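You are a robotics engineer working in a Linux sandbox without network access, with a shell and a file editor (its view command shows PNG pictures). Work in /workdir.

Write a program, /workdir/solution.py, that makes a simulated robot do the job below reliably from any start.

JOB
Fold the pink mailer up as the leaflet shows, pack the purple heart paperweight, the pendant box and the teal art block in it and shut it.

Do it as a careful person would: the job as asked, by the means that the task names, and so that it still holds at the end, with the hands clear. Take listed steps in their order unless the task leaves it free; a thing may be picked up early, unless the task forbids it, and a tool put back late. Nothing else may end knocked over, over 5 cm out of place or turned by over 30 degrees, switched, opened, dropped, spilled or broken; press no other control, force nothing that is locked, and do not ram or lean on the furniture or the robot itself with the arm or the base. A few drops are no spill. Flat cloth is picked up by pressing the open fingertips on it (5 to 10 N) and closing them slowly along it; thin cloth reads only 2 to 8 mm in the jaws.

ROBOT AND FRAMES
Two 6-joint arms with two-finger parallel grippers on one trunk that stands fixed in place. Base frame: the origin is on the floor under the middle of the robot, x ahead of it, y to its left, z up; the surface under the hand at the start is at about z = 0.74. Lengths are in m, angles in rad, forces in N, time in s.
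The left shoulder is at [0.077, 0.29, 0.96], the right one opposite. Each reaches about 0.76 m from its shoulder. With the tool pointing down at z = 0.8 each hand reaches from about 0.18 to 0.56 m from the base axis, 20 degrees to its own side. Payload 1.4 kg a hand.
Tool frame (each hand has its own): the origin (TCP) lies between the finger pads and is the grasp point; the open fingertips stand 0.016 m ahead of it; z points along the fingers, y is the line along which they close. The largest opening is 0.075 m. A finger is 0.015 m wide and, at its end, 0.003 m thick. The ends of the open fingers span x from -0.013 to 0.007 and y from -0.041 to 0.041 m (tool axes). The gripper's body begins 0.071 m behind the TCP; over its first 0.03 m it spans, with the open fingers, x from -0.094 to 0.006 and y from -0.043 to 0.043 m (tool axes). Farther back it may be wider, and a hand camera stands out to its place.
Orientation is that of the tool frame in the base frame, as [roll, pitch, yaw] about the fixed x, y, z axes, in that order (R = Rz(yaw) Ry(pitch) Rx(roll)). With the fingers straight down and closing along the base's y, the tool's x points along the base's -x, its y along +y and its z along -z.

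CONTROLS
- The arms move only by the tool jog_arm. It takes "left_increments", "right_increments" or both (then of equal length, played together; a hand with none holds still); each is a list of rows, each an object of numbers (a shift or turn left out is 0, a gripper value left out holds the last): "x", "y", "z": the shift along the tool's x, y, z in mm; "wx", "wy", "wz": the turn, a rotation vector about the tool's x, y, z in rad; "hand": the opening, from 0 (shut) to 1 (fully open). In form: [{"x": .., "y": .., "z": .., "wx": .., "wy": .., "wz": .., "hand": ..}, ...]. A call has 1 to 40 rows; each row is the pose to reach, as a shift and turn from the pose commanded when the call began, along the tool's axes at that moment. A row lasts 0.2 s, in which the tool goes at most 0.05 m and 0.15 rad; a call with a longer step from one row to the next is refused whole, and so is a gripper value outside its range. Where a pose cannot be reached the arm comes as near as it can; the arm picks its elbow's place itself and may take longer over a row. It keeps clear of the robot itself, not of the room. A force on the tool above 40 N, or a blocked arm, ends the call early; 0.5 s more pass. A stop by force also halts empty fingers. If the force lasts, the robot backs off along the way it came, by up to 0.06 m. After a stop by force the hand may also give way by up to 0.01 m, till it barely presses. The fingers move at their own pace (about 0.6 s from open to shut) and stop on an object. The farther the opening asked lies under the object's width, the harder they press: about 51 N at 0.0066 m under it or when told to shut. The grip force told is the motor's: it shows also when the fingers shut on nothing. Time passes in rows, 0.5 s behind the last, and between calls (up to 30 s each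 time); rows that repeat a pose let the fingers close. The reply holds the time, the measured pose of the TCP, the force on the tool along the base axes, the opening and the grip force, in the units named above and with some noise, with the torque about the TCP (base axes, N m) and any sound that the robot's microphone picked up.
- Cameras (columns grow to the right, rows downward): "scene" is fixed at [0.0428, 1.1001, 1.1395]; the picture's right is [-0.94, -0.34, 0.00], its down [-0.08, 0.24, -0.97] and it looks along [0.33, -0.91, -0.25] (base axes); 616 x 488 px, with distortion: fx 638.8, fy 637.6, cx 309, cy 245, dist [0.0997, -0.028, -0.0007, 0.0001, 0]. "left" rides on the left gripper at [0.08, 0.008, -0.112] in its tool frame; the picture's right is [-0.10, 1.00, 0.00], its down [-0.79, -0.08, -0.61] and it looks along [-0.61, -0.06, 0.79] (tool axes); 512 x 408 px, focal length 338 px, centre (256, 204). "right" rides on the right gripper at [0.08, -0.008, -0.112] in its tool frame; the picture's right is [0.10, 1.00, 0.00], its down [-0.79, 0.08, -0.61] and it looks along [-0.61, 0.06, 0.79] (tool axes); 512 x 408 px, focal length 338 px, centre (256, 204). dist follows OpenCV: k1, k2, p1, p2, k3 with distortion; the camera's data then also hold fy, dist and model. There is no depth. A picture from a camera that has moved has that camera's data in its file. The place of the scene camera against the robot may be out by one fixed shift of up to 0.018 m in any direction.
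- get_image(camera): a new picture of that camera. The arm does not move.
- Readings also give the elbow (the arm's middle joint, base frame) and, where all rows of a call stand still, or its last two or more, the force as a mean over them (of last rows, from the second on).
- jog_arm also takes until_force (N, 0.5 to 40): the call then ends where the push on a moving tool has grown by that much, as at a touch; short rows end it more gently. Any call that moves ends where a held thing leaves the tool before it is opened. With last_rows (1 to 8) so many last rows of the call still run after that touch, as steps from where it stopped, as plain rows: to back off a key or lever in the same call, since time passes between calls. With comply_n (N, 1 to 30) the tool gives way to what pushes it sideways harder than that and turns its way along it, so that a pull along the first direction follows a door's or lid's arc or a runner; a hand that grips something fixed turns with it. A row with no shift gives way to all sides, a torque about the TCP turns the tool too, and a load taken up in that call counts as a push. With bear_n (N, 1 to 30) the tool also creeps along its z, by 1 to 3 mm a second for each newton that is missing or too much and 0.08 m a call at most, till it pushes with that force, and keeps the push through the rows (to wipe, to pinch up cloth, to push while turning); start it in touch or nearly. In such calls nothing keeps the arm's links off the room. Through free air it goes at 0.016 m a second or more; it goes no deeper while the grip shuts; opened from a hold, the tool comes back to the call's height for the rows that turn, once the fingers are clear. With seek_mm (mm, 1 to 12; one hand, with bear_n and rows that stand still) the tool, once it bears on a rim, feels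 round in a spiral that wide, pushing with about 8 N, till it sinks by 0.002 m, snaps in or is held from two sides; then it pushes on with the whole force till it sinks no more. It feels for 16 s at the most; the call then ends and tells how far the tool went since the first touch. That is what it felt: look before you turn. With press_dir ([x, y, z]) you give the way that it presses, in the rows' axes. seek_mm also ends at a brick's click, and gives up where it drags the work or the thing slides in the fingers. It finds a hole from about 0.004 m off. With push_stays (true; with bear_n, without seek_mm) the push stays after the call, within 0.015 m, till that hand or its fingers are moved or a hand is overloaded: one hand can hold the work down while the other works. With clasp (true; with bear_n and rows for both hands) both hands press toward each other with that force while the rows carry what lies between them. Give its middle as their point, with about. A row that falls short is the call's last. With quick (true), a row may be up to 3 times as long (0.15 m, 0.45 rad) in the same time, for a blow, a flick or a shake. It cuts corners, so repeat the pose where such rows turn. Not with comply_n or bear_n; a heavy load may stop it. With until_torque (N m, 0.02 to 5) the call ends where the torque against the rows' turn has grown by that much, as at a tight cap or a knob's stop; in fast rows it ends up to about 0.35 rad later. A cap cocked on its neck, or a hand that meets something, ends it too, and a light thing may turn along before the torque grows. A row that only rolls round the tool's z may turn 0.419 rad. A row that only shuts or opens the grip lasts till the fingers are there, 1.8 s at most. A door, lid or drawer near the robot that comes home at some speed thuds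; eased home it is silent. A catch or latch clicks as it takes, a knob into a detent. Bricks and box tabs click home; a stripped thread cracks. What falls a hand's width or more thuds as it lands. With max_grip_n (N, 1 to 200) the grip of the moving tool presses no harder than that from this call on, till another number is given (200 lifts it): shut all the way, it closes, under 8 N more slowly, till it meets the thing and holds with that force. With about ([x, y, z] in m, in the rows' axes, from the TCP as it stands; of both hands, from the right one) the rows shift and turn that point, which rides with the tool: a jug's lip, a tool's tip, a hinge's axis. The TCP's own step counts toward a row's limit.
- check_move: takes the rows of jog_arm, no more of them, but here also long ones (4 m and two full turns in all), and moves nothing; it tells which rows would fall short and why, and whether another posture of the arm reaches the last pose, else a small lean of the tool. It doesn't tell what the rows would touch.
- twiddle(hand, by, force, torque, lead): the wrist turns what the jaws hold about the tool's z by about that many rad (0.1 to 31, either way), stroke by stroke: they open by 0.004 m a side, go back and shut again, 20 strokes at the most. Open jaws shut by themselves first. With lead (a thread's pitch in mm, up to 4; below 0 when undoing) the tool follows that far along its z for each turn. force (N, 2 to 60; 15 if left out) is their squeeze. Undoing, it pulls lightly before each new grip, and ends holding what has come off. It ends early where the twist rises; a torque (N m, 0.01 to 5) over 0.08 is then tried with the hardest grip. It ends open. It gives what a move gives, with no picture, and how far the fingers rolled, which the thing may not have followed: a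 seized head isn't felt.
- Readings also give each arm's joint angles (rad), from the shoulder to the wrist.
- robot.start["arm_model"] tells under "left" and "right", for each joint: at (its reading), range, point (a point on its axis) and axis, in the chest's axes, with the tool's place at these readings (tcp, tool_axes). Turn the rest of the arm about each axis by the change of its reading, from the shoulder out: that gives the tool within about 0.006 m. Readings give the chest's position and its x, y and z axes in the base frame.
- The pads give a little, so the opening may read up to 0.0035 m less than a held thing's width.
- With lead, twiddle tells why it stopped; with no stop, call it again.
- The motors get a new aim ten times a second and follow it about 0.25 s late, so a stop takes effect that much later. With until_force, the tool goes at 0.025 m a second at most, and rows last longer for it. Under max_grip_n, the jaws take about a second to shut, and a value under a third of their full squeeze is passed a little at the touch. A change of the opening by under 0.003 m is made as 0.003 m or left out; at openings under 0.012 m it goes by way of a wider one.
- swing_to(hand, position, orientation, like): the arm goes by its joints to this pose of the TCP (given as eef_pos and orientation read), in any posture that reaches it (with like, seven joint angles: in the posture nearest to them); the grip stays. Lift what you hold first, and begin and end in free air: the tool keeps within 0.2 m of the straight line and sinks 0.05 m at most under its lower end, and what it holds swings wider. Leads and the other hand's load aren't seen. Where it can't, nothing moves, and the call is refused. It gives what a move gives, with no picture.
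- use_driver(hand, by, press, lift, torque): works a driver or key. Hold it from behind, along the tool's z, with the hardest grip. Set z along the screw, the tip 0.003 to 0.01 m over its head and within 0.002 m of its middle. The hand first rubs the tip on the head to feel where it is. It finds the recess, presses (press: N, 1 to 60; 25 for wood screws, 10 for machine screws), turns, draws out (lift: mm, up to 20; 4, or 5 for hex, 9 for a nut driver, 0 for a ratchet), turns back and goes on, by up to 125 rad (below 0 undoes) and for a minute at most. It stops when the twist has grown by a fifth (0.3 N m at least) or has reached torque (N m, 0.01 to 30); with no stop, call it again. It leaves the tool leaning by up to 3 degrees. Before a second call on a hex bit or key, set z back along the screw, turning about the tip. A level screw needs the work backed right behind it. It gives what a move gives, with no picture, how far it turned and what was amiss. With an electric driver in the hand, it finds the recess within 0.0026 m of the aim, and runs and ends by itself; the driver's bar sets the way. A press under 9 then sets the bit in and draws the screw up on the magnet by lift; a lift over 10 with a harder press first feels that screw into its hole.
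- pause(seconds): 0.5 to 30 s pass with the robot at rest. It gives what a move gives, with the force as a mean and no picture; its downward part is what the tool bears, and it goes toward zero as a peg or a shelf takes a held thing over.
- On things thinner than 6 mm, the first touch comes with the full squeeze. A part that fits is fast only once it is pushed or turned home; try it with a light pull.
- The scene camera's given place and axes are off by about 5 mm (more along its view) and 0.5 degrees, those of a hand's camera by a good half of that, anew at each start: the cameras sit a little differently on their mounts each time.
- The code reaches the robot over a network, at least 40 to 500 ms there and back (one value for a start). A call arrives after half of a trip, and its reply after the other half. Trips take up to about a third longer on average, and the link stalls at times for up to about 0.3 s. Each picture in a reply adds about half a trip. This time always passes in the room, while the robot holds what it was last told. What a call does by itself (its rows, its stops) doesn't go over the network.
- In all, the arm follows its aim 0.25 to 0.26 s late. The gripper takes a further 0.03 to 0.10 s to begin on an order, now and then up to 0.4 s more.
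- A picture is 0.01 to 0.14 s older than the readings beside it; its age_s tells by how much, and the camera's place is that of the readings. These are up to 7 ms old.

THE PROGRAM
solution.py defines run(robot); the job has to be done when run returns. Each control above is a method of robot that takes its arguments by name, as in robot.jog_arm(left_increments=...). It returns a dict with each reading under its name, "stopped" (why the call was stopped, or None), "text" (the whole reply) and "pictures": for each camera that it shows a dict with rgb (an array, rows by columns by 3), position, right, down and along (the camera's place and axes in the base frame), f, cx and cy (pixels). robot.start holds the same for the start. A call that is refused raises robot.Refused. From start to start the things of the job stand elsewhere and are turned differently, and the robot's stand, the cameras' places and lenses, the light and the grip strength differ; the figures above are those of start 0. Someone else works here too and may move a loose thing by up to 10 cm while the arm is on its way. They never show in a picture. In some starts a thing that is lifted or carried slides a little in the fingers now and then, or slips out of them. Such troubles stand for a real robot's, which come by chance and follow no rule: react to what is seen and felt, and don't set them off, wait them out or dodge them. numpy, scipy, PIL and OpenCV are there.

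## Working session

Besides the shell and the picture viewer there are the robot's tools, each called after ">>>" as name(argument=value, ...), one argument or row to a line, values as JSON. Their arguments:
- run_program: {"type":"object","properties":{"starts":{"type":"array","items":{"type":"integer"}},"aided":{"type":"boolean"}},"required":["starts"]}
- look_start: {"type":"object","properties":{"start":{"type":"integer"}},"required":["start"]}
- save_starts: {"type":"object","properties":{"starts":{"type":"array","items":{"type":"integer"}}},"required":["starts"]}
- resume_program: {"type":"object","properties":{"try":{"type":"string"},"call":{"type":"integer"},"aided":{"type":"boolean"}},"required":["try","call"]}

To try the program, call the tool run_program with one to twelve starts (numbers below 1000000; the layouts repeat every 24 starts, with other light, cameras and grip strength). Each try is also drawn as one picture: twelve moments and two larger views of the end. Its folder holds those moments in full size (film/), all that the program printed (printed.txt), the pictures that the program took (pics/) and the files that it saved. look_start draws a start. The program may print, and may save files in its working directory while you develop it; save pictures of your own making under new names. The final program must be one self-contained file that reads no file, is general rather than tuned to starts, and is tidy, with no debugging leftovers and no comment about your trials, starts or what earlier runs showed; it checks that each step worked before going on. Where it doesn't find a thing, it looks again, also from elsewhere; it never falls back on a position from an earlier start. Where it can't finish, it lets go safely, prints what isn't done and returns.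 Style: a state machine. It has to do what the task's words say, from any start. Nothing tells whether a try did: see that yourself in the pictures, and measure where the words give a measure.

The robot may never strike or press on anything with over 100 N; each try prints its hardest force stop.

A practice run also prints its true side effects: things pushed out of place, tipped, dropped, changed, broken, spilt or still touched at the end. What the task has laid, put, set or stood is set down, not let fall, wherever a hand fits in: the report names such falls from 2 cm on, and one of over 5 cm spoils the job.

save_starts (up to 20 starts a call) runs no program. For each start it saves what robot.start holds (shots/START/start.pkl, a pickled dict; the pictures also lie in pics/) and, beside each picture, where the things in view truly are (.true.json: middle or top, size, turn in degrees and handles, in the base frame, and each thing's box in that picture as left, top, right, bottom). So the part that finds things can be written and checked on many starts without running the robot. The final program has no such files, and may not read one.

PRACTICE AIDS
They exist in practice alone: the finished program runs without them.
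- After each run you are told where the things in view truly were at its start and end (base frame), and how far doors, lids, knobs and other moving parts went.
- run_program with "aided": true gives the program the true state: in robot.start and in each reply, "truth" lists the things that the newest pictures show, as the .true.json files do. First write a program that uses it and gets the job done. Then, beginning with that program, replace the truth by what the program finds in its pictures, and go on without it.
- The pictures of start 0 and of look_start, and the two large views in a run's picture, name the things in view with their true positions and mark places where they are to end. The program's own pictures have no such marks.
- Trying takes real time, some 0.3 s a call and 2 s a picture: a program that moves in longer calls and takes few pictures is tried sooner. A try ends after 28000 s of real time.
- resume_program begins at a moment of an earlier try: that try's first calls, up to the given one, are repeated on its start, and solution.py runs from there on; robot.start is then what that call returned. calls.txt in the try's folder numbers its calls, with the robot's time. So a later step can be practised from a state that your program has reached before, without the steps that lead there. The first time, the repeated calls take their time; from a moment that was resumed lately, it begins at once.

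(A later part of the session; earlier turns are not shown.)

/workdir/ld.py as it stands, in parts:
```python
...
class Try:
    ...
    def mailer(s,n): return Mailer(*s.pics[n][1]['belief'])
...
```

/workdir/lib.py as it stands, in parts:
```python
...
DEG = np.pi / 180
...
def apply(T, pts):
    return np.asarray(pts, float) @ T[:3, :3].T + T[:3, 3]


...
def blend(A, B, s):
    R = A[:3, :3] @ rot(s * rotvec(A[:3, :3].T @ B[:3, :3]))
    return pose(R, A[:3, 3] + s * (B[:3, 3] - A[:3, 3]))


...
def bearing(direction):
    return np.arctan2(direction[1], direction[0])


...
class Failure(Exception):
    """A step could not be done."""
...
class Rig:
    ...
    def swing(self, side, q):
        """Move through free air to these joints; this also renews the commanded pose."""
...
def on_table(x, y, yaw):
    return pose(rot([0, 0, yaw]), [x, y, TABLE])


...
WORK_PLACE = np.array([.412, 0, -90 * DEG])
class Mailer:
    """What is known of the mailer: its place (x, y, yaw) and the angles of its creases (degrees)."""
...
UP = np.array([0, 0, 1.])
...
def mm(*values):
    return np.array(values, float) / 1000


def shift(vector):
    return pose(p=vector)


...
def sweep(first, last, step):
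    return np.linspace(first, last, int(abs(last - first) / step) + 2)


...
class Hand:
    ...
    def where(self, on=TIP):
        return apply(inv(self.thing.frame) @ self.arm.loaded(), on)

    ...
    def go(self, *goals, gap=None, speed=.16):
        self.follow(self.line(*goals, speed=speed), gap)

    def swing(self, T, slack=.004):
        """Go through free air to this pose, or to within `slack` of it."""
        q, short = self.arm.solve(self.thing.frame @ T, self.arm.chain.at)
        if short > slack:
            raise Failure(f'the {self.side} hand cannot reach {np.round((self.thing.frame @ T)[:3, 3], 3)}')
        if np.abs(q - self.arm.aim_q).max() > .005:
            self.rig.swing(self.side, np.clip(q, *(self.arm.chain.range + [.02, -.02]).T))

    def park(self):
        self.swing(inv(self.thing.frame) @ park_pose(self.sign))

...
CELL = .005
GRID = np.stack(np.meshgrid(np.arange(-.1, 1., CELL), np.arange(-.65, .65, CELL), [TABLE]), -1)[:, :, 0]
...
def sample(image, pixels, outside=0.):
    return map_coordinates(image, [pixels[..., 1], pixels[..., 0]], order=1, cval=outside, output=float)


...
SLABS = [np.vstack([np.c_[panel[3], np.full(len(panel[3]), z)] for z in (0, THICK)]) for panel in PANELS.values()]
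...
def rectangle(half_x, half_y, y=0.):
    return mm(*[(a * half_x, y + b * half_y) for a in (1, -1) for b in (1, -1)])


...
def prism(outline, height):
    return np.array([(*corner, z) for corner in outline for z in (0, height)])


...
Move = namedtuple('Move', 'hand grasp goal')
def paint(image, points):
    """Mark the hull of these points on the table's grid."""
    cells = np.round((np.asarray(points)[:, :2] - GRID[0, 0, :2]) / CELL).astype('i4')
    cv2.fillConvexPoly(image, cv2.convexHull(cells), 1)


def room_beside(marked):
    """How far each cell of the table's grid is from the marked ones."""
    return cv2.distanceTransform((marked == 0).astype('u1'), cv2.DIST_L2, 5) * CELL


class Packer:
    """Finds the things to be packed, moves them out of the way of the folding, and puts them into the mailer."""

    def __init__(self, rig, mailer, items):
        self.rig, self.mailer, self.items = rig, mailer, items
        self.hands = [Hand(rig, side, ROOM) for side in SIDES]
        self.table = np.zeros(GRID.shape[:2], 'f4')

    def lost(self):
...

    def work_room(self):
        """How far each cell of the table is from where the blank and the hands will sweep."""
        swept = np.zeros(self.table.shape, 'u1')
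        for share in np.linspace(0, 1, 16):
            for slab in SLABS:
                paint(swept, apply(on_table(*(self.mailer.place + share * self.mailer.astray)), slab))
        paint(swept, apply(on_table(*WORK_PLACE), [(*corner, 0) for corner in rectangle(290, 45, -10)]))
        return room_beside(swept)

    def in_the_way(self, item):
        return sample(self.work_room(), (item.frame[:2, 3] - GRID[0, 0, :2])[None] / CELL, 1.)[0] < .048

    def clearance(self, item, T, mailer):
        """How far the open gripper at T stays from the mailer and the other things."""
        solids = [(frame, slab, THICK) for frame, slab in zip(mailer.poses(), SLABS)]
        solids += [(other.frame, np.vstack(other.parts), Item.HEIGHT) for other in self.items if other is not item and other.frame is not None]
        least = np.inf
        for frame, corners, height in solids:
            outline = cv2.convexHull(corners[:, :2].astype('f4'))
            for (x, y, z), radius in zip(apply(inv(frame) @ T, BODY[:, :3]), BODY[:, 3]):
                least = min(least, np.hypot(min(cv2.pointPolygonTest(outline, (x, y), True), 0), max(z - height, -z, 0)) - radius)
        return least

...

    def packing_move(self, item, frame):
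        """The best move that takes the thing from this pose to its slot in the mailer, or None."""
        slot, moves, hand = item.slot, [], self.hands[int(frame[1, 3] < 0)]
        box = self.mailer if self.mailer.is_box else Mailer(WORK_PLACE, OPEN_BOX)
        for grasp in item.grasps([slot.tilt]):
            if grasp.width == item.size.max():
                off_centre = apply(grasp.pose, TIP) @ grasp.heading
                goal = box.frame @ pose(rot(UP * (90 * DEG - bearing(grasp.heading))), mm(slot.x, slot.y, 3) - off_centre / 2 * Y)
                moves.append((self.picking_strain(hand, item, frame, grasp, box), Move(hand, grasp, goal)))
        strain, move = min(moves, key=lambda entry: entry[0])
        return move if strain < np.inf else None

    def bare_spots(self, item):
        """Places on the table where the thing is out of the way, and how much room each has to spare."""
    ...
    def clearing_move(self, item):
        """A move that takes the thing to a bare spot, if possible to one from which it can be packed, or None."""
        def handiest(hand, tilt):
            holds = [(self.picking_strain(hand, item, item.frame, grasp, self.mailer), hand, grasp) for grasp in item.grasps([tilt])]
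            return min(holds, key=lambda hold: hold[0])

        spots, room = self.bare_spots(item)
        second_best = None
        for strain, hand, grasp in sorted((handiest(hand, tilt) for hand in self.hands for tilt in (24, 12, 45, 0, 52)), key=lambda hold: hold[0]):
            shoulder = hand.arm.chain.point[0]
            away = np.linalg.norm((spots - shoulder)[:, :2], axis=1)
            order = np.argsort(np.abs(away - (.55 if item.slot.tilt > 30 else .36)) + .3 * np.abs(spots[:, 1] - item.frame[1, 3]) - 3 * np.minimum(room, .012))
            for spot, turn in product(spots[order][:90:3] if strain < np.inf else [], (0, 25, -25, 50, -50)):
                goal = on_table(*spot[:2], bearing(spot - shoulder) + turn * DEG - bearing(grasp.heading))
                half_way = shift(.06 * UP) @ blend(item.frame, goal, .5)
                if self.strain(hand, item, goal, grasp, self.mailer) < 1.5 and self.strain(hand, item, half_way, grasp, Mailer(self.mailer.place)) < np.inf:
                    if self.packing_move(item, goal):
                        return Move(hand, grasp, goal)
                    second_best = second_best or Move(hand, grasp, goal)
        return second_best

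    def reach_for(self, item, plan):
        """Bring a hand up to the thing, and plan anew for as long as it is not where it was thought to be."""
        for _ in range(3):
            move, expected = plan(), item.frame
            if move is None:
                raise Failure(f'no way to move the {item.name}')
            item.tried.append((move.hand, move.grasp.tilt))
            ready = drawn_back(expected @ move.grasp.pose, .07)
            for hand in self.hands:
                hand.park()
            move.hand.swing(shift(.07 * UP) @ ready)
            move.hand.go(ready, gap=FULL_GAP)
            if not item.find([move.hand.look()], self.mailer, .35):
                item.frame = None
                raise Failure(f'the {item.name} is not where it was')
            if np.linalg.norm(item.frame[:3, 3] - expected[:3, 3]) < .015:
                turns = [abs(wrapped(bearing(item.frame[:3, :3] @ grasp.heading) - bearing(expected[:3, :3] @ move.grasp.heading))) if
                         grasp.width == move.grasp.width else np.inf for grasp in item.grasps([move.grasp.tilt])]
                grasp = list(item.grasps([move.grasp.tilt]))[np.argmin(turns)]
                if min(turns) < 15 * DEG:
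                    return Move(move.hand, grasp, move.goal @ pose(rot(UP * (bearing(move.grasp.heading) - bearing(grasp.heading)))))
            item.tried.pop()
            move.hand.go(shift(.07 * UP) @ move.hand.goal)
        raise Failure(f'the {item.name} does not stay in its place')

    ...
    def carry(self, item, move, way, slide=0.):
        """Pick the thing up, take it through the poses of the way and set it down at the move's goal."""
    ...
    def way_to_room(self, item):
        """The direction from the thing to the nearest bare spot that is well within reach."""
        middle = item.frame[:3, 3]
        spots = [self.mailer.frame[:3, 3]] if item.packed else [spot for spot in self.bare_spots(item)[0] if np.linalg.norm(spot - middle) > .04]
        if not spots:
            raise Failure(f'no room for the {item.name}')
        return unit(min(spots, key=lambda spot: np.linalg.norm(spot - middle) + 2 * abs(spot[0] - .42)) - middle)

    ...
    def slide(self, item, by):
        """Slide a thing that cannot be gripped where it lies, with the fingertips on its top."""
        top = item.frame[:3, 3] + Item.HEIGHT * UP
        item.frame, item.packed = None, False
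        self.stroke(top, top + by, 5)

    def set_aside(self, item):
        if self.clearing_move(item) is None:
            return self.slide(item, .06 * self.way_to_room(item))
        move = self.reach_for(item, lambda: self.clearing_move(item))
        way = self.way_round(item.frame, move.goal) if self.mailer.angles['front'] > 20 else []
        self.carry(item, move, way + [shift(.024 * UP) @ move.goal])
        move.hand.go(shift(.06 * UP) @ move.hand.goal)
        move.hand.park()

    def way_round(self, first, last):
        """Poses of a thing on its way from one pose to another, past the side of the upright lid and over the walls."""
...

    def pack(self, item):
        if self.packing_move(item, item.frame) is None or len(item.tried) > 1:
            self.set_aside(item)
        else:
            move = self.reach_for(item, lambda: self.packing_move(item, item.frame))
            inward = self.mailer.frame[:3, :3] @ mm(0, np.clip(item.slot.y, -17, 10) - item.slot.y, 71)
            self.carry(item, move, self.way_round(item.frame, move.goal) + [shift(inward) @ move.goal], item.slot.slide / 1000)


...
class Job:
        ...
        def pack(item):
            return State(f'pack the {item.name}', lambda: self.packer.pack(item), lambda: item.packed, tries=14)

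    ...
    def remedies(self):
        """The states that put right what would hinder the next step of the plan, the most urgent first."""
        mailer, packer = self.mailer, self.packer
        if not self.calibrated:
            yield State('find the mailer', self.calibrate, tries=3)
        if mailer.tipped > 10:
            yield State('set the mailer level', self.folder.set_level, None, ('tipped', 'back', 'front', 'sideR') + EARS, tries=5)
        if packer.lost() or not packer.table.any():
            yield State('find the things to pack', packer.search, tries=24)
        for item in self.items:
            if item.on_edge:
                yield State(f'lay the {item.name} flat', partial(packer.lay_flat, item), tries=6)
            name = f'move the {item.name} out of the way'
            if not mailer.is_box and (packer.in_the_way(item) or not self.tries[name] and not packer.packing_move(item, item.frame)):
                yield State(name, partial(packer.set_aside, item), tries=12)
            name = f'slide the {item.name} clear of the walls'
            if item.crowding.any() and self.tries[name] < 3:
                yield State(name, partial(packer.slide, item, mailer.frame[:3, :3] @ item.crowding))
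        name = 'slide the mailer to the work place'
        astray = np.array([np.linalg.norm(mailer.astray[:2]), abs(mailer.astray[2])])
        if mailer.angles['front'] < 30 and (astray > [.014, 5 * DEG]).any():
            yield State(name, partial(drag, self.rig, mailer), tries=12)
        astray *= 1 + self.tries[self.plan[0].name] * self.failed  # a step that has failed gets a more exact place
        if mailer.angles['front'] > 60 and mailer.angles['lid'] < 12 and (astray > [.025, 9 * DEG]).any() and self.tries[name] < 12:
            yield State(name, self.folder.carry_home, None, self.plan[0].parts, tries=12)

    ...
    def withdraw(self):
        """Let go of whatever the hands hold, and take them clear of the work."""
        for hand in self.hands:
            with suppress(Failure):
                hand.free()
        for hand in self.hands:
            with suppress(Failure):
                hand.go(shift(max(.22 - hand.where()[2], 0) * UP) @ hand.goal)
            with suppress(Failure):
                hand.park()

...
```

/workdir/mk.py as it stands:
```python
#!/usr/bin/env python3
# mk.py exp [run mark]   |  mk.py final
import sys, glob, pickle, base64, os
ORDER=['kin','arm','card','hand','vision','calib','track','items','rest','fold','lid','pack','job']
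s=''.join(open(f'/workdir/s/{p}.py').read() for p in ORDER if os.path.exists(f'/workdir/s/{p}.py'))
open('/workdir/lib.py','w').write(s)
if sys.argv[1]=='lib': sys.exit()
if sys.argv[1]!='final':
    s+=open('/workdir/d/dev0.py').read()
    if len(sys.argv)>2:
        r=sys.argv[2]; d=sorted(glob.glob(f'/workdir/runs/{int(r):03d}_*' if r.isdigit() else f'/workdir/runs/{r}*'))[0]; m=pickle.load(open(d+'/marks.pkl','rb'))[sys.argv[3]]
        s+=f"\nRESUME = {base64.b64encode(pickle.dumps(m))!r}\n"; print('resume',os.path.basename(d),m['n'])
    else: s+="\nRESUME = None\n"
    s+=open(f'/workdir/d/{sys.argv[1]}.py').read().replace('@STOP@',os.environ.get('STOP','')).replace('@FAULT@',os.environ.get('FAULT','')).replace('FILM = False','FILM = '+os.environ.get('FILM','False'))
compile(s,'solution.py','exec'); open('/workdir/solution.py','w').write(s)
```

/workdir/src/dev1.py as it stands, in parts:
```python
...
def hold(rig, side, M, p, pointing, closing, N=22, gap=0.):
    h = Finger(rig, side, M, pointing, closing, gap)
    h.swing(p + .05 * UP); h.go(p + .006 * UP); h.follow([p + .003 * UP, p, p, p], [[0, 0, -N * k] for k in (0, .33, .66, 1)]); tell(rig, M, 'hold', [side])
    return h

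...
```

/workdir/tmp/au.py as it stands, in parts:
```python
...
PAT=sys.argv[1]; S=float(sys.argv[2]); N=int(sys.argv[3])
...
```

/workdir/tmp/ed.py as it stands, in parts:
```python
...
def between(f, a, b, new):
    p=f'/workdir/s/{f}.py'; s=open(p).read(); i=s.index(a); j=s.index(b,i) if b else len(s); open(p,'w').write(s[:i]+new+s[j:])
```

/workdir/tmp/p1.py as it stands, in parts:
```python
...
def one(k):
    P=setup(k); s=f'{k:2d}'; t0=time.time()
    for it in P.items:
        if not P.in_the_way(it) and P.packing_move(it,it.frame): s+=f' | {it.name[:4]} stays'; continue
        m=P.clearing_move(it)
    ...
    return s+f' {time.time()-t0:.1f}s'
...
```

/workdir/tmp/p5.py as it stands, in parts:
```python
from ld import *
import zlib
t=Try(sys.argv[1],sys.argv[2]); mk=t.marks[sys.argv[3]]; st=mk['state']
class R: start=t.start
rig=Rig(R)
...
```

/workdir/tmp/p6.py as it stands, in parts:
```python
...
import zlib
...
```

```bash
cd /workdir && cat > tmp/e10.py <<'E'
from tmp.ed import *
sub('hand',"""    def park(self):""","""    def rise(self, by):
        \"\"\"Go straight up, or as nearly so as the arm can.\"\"\"
        T = shift(by * UP) @ self.goal
        try:
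            self.go(T)
        except Failure:
            self.swing(T, .05)

    def park(self):""")
sub('job',"hand.go(shift(max(.22 - hand.where()[2], 0) * UP) @ hand.goal)","hand.rise(max(.22 - hand.where()[2], 0))")
sub('pack',"move.hand.go(shift(.06 * UP) @ move.hand.goal)","move.hand.rise(.06)")
sub('pack',"move.hand.go(shift(.07 * UP) @ move.hand.goal)","move.hand.rise(.07)")
between('pack','    def work_room(self):','    def clearance','''    def work_room(self):
        """How far each cell of the table is from where the mailer and the hands will sweep."""
        swept = np.zeros(self.table.shape, 'u1')
        if self.mailer.is_box:
            paint(swept, apply(self.mailer.frame, prism(rectangle(135, 70, 10), 0)))
            return room_beside(swept)
        for share in np.linspace(0, 1, 16):
            for slab in SLABS:
                paint(swept, apply(on_table(*(self.mailer.place + share * self.mailer.astray)), slab))
        paint(swept, apply(on_table(*WORK_PLACE), prism(rectangle(290, 45, -10), 0)))
        return room_beside(swept)

    def in_the_way(self, item):
        room = sample(self.work_room(), (item.frame[:2, 3] - GRID[0, 0, :2])[None] / CELL, 1.)[0]
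        return room < (.048 if self.mailer.angles['front'] < 30 else .032)

''')
between('pack','        spots, room = self.bare_spots(item)\n        second_best','    def reach_for','''        spots, room = self.bare_spots(item)
        second_best = None
        for strain, hand, grasp in sorted((handiest(hand, tilt) for hand in self.hands for tilt in (24, 12, 45, 0, 52)), key=lambda hold: hold[0]):
            shoulder = hand.arm.chain.point[0]
            away = np.linalg.norm((spots - shoulder)[:, :2], axis=1)
            order = np.argsort(np.abs(away - (.52 if item.slot.tilt > 30 else .36)) + .3 * np.abs(spots[:, 1] - item.frame[1, 3]) - 3 * np.minimum(room, .012))
            for spot, turn in product(thinned(spots[order], .02)[:25] if strain < np.inf else [], (0, 25, -25, 50, -50)):
                goal = on_table(*spot[:2], bearing(spot - shoulder) + turn * DEG - bearing(grasp.heading))
                half_way = shift(.06 * UP) @ blend(item.frame, goal, .5)
                if self.strain(hand, item, goal, grasp, self.mailer) < 1.5 and self.strain(hand, item, half_way, grasp, Mailer(self.mailer.place)) < np.inf:
                    if self.packing_move(item, goal):
                        return Move(hand, grasp, goal)
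                    if np.linalg.norm(spot - item.frame[:3, 3]) > .04:
                        second_best = second_best or Move(hand, grasp, goal)
        return second_best

''')
sub('pack',"""class Packer:""","""def thinned(points, apart):
    \"\"\"The points without those that lie too near an earlier one.\"\"\"
    kept = []
    while len(points):
        kept.append(points[0])
        points = points[np.linalg.norm(points - points[0], axis=1) > apart]
    return kept


class Packer:""")
sub('pack',"""        if self.clearing_move(item) is None:
            return self.slide(item, .06 * self.way_to_room(item))
        move = self.reach_for(item, lambda: self.clearing_move(item))
""","""        move = self.reach_for(item, self.clearing_move)
        if move is None:
            return self.slide(item, .06 * self.way_to_room(item))
""")
sub('pack',"""            move, expected = plan(), item.frame
            if move is None:
                raise Failure(f'no way to move the {item.name}')
""","""            move, expected = plan(item), item.frame
            if move is None:
                return None
""")
between('pack','    def pack(self, item):',None,'''    def pack(self, item):
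        move = len(item.tried) < 2 and self.reach_for(item, self.packing_move)
        if not move:
            return self.set_aside(item)
        inward = self.mailer.frame[:3, :3] @ mm(0, np.clip(item.slot.y, -17, 10) - item.slot.y, 71)
        self.carry(item, move, self.way_round(item.frame, move.goal) + [shift(inward) @ move.goal], item.slot.slide / 1000)
''')
sub('pack',"""    def packing_move(self, item, frame):
        \"\"\"The best move that takes the thing from this pose to its slot in the mailer, or None.\"\"\"
""","""    def packing_move(self, item, frame=None):
        \"\"\"The best move that takes the thing from where it lies, or from this pose, to its slot in the mailer; or None.\"\"\"
        frame = item.frame if frame is None else frame
""")
sub('job',"packer.packing_move(item, item.frame)","packer.packing_move(item)")
sub('pack',"""Bring a hand up to the thing, and plan anew for as long as it is not where it was thought to be.""","""Bring a hand up to the thing and tell the move, if there is one. Plan anew while it is not where it was thought to be.""")
E
./py tmp/e10.py; ./py mk.py lib; cat tmp/p1.py | head -40; for m in move_heart2 pack_heart1; do ./py tmp/p5.py 84 23 $m 0 | cut -c1-40 | sed -n '1p;2p;$p'; done
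```

```text
from lib import *
import pickle,json,time,sys
from multiprocessing import Pool
cv2.setNumThreads(1)
def setup(k):
    class R: pass
    R.start=pickle.load(open(f'/workdir/shots/{k}/start.pkl','rb')); T={}
    for c in ('scene','left','right'):
        for t in json.load(open(f'/workdir/shots/{k}/pics/000_{c}.true.json'))['things']: T.setdefault(t['name'],t)
    rig=Rig(R); m=T['pink mailer']; M=Mailer([*m['centre'][:2],m['yaw']*DEG]); I=make_items()
    for it,o in zip(I,(45,90,0)): t=T[it.name]; it.frame=on_table(*t['centre'][:2],(t['yaw']+o)*DEG)
    P=Packer(rig,M,I); P.table[:]=1.*((GRID[...,0]>.28)&(GRID[...,0]<.8)&(GRID[...,1]<.30)&~((GRID[...,0]>.5)&(GRID[...,1]<-.17)))
    return P
def one(k):
    P=setup(k); s=f'{k:2d}'; t0=time.time()
    for it in P.items:
        if not P.in_the_way(it) and P.packing_move(it,it.frame): s+=f' | {it.name[:4]} stays'; continue
        m=P.clearing_move(it)
        if m is None: s+=f' | {it.name[:4]} NONE spots={len(P.bare_spots(it)[0])} best={min(P.strain(h,it,it.frame,g,P.mailer) for h in P.hands for g in it.grasps([24,12,35,45])):.1f}'; continue
        s+=f' | {it.name[:4]} {m.hand.side[0]} t{m.grasp.tilt} s{P.strain(m.hand,it,it.frame,m.grasp,P.mailer):.1f} >{m.goal[0,3]:.2f},{m.goal[1,3]:.2f} h{bearing(m.goal[:3,:3]@m.grasp.heading)/DEG:.0f}'+('' if P.packing_move(it,m.goal) else ' LATER'); it.frame=m.goal
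    return s+f' {time.time()-t0:.1f}s'
if __name__=='__main__':
  with Pool(2) as p:
    for s in p.imap(one,range(24)): print(s)
left 45
[0.531 0.2   0.764] -11 cam [0.374 0.23 
[0.72  0.2   0.764] -9 cam [0.562 0.224 
left 45
[0.727 0.2   0.764] -7 cam [0.569 0.219 
[0.41  0.2   0.764] -16 cam [0.257 0.244
```

```bash
cd /workdir && ./py tmp/p1.py | cut -c1-150; ./py mk.py j1
```

```text
 0 | purp l t24 s0.0 >0.51,0.25 h-6 | pend l t45 s0.5 >0.59,0.20 h14 | teal stays 1.5s
 1 | purp l t24 s0.0 >0.52,0.25 h-6 | pend l t24 s0.0 >0.60,0.21 h16 | teal r t24 s0.0 >0.42,-0.36 h-9 2.0s
 2 | purp l t24 s0.0 >0.51,0.25 h-6 | pend l t24 s0.0 >0.59,0.19 h13 | teal r t24 s0.0 >0.41,-0.36 h-10 1.9s
 3 | purp r t45 s0.6 >0.41,-0.36 h-10 | pend l t24 s0.0 >0.58,0.24 h-7 | teal r t24 s0.0 >0.39,-0.45 h-24 1.8s
 4 | purp l t24 s0.0 >0.51,0.25 h-6 | pend stays | teal r t24 s0.0 >0.41,-0.36 h-10 1.2s
 5 | purp l t0 s1.4 >0.51,0.25 h-6 | pend l t24 s0.0 >0.59,0.20 h14 | teal r t24 s0.0 >0.41,-0.36 h-10 1.9s
 6 | purp stays | pend l t24 s0.0 >0.58,0.19 h13 | teal stays 0.9s
 7 | purp l t24 s0.0 >0.60,0.23 h-7 | pend stays | teal r t24 s0.3 >0.41,-0.36 h-10 1.1s
 8 | purp l t24 s0.0 >0.51,0.25 h-6 | pend l t45 s0.5 >0.58,0.19 h13 | teal stays 1.4s
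 9 | purp l t24 s0.0 >0.51,0.25 h-6 | pend stays | teal r t24 s0.0 >0.42,-0.36 h-9 1.2s
10 | purp l t24 s0.0 >0.64,0.18 h-12 | pend l t24 s0.0 >0.57,0.25 h19 | teal stays 1.6s
11 | purp l t24 s0.0 >0.58,0.25 h-5 | pend l t24 s0.0 >0.64,0.18 h-12 | teal r t24 s0.0 >0.41,-0.36 h-10 1.9s
12 | purp l t24 s0.9 >0.51,0.25 h-6 | pend l t24 s0.0 >0.57,0.19 h13 | teal stays 1.4s
13 | purp l t24 s0.0 >0.51,0.25 h-6 | pend stays | teal stays 0.6s
14 | purp l t24 s0.0 >0.54,0.25 h-6 | pend l t45 s0.6 >0.63,0.21 h-9 | teal stays 1.4s
15 | purp stays | pend l t24 s0.0 >0.51,0.25 h-6 | teal stays 0.7s
16 | purp stays | pend l t45 s0.5 >0.57,0.20 h-11 | teal stays 0.8s
17 | purp l t24 s0.0 >0.60,0.24 h-6 | pend l t24 s0.0 >0.51,0.25 h19 | teal r t24 s0.0 >0.42,-0.36 h-9 2.0s
18 | purp l t24 s0.0 >0.51,0.25 h-6 | pend stays | teal r t24 s0.0 >0.42,-0.36 h-9 1.3s
19 | purp stays | pend l t24 s0.0 >0.60,0.19 h13 | teal stays 0.7s
20 | purp l t45 s0.5 >0.60,0.20 h-10 | pend l t24 s0.0 >0.52,0.25 h19 | teal stays 1.6s
21 | purp l t24 s0.0 >0.51,0.25 h-6 | pend l t24 s0.0 >0.59,0.19 h13 | teal stays 1.3s
22 | purp stays | pend l t24 s0.0 >0.58,0.25 h19 | teal r t24 s0.0 >0.42,-0.36 h-9 1.3s
23 | purp l t24 s0.0 >0.51,0.25 h-6 | pend l t24 s0.0 >0.58,0.19 h13 | teal stays 1.4s
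```

```bash
cd /workdir && cp -r s s_bak084
```

```text
(no output)
```

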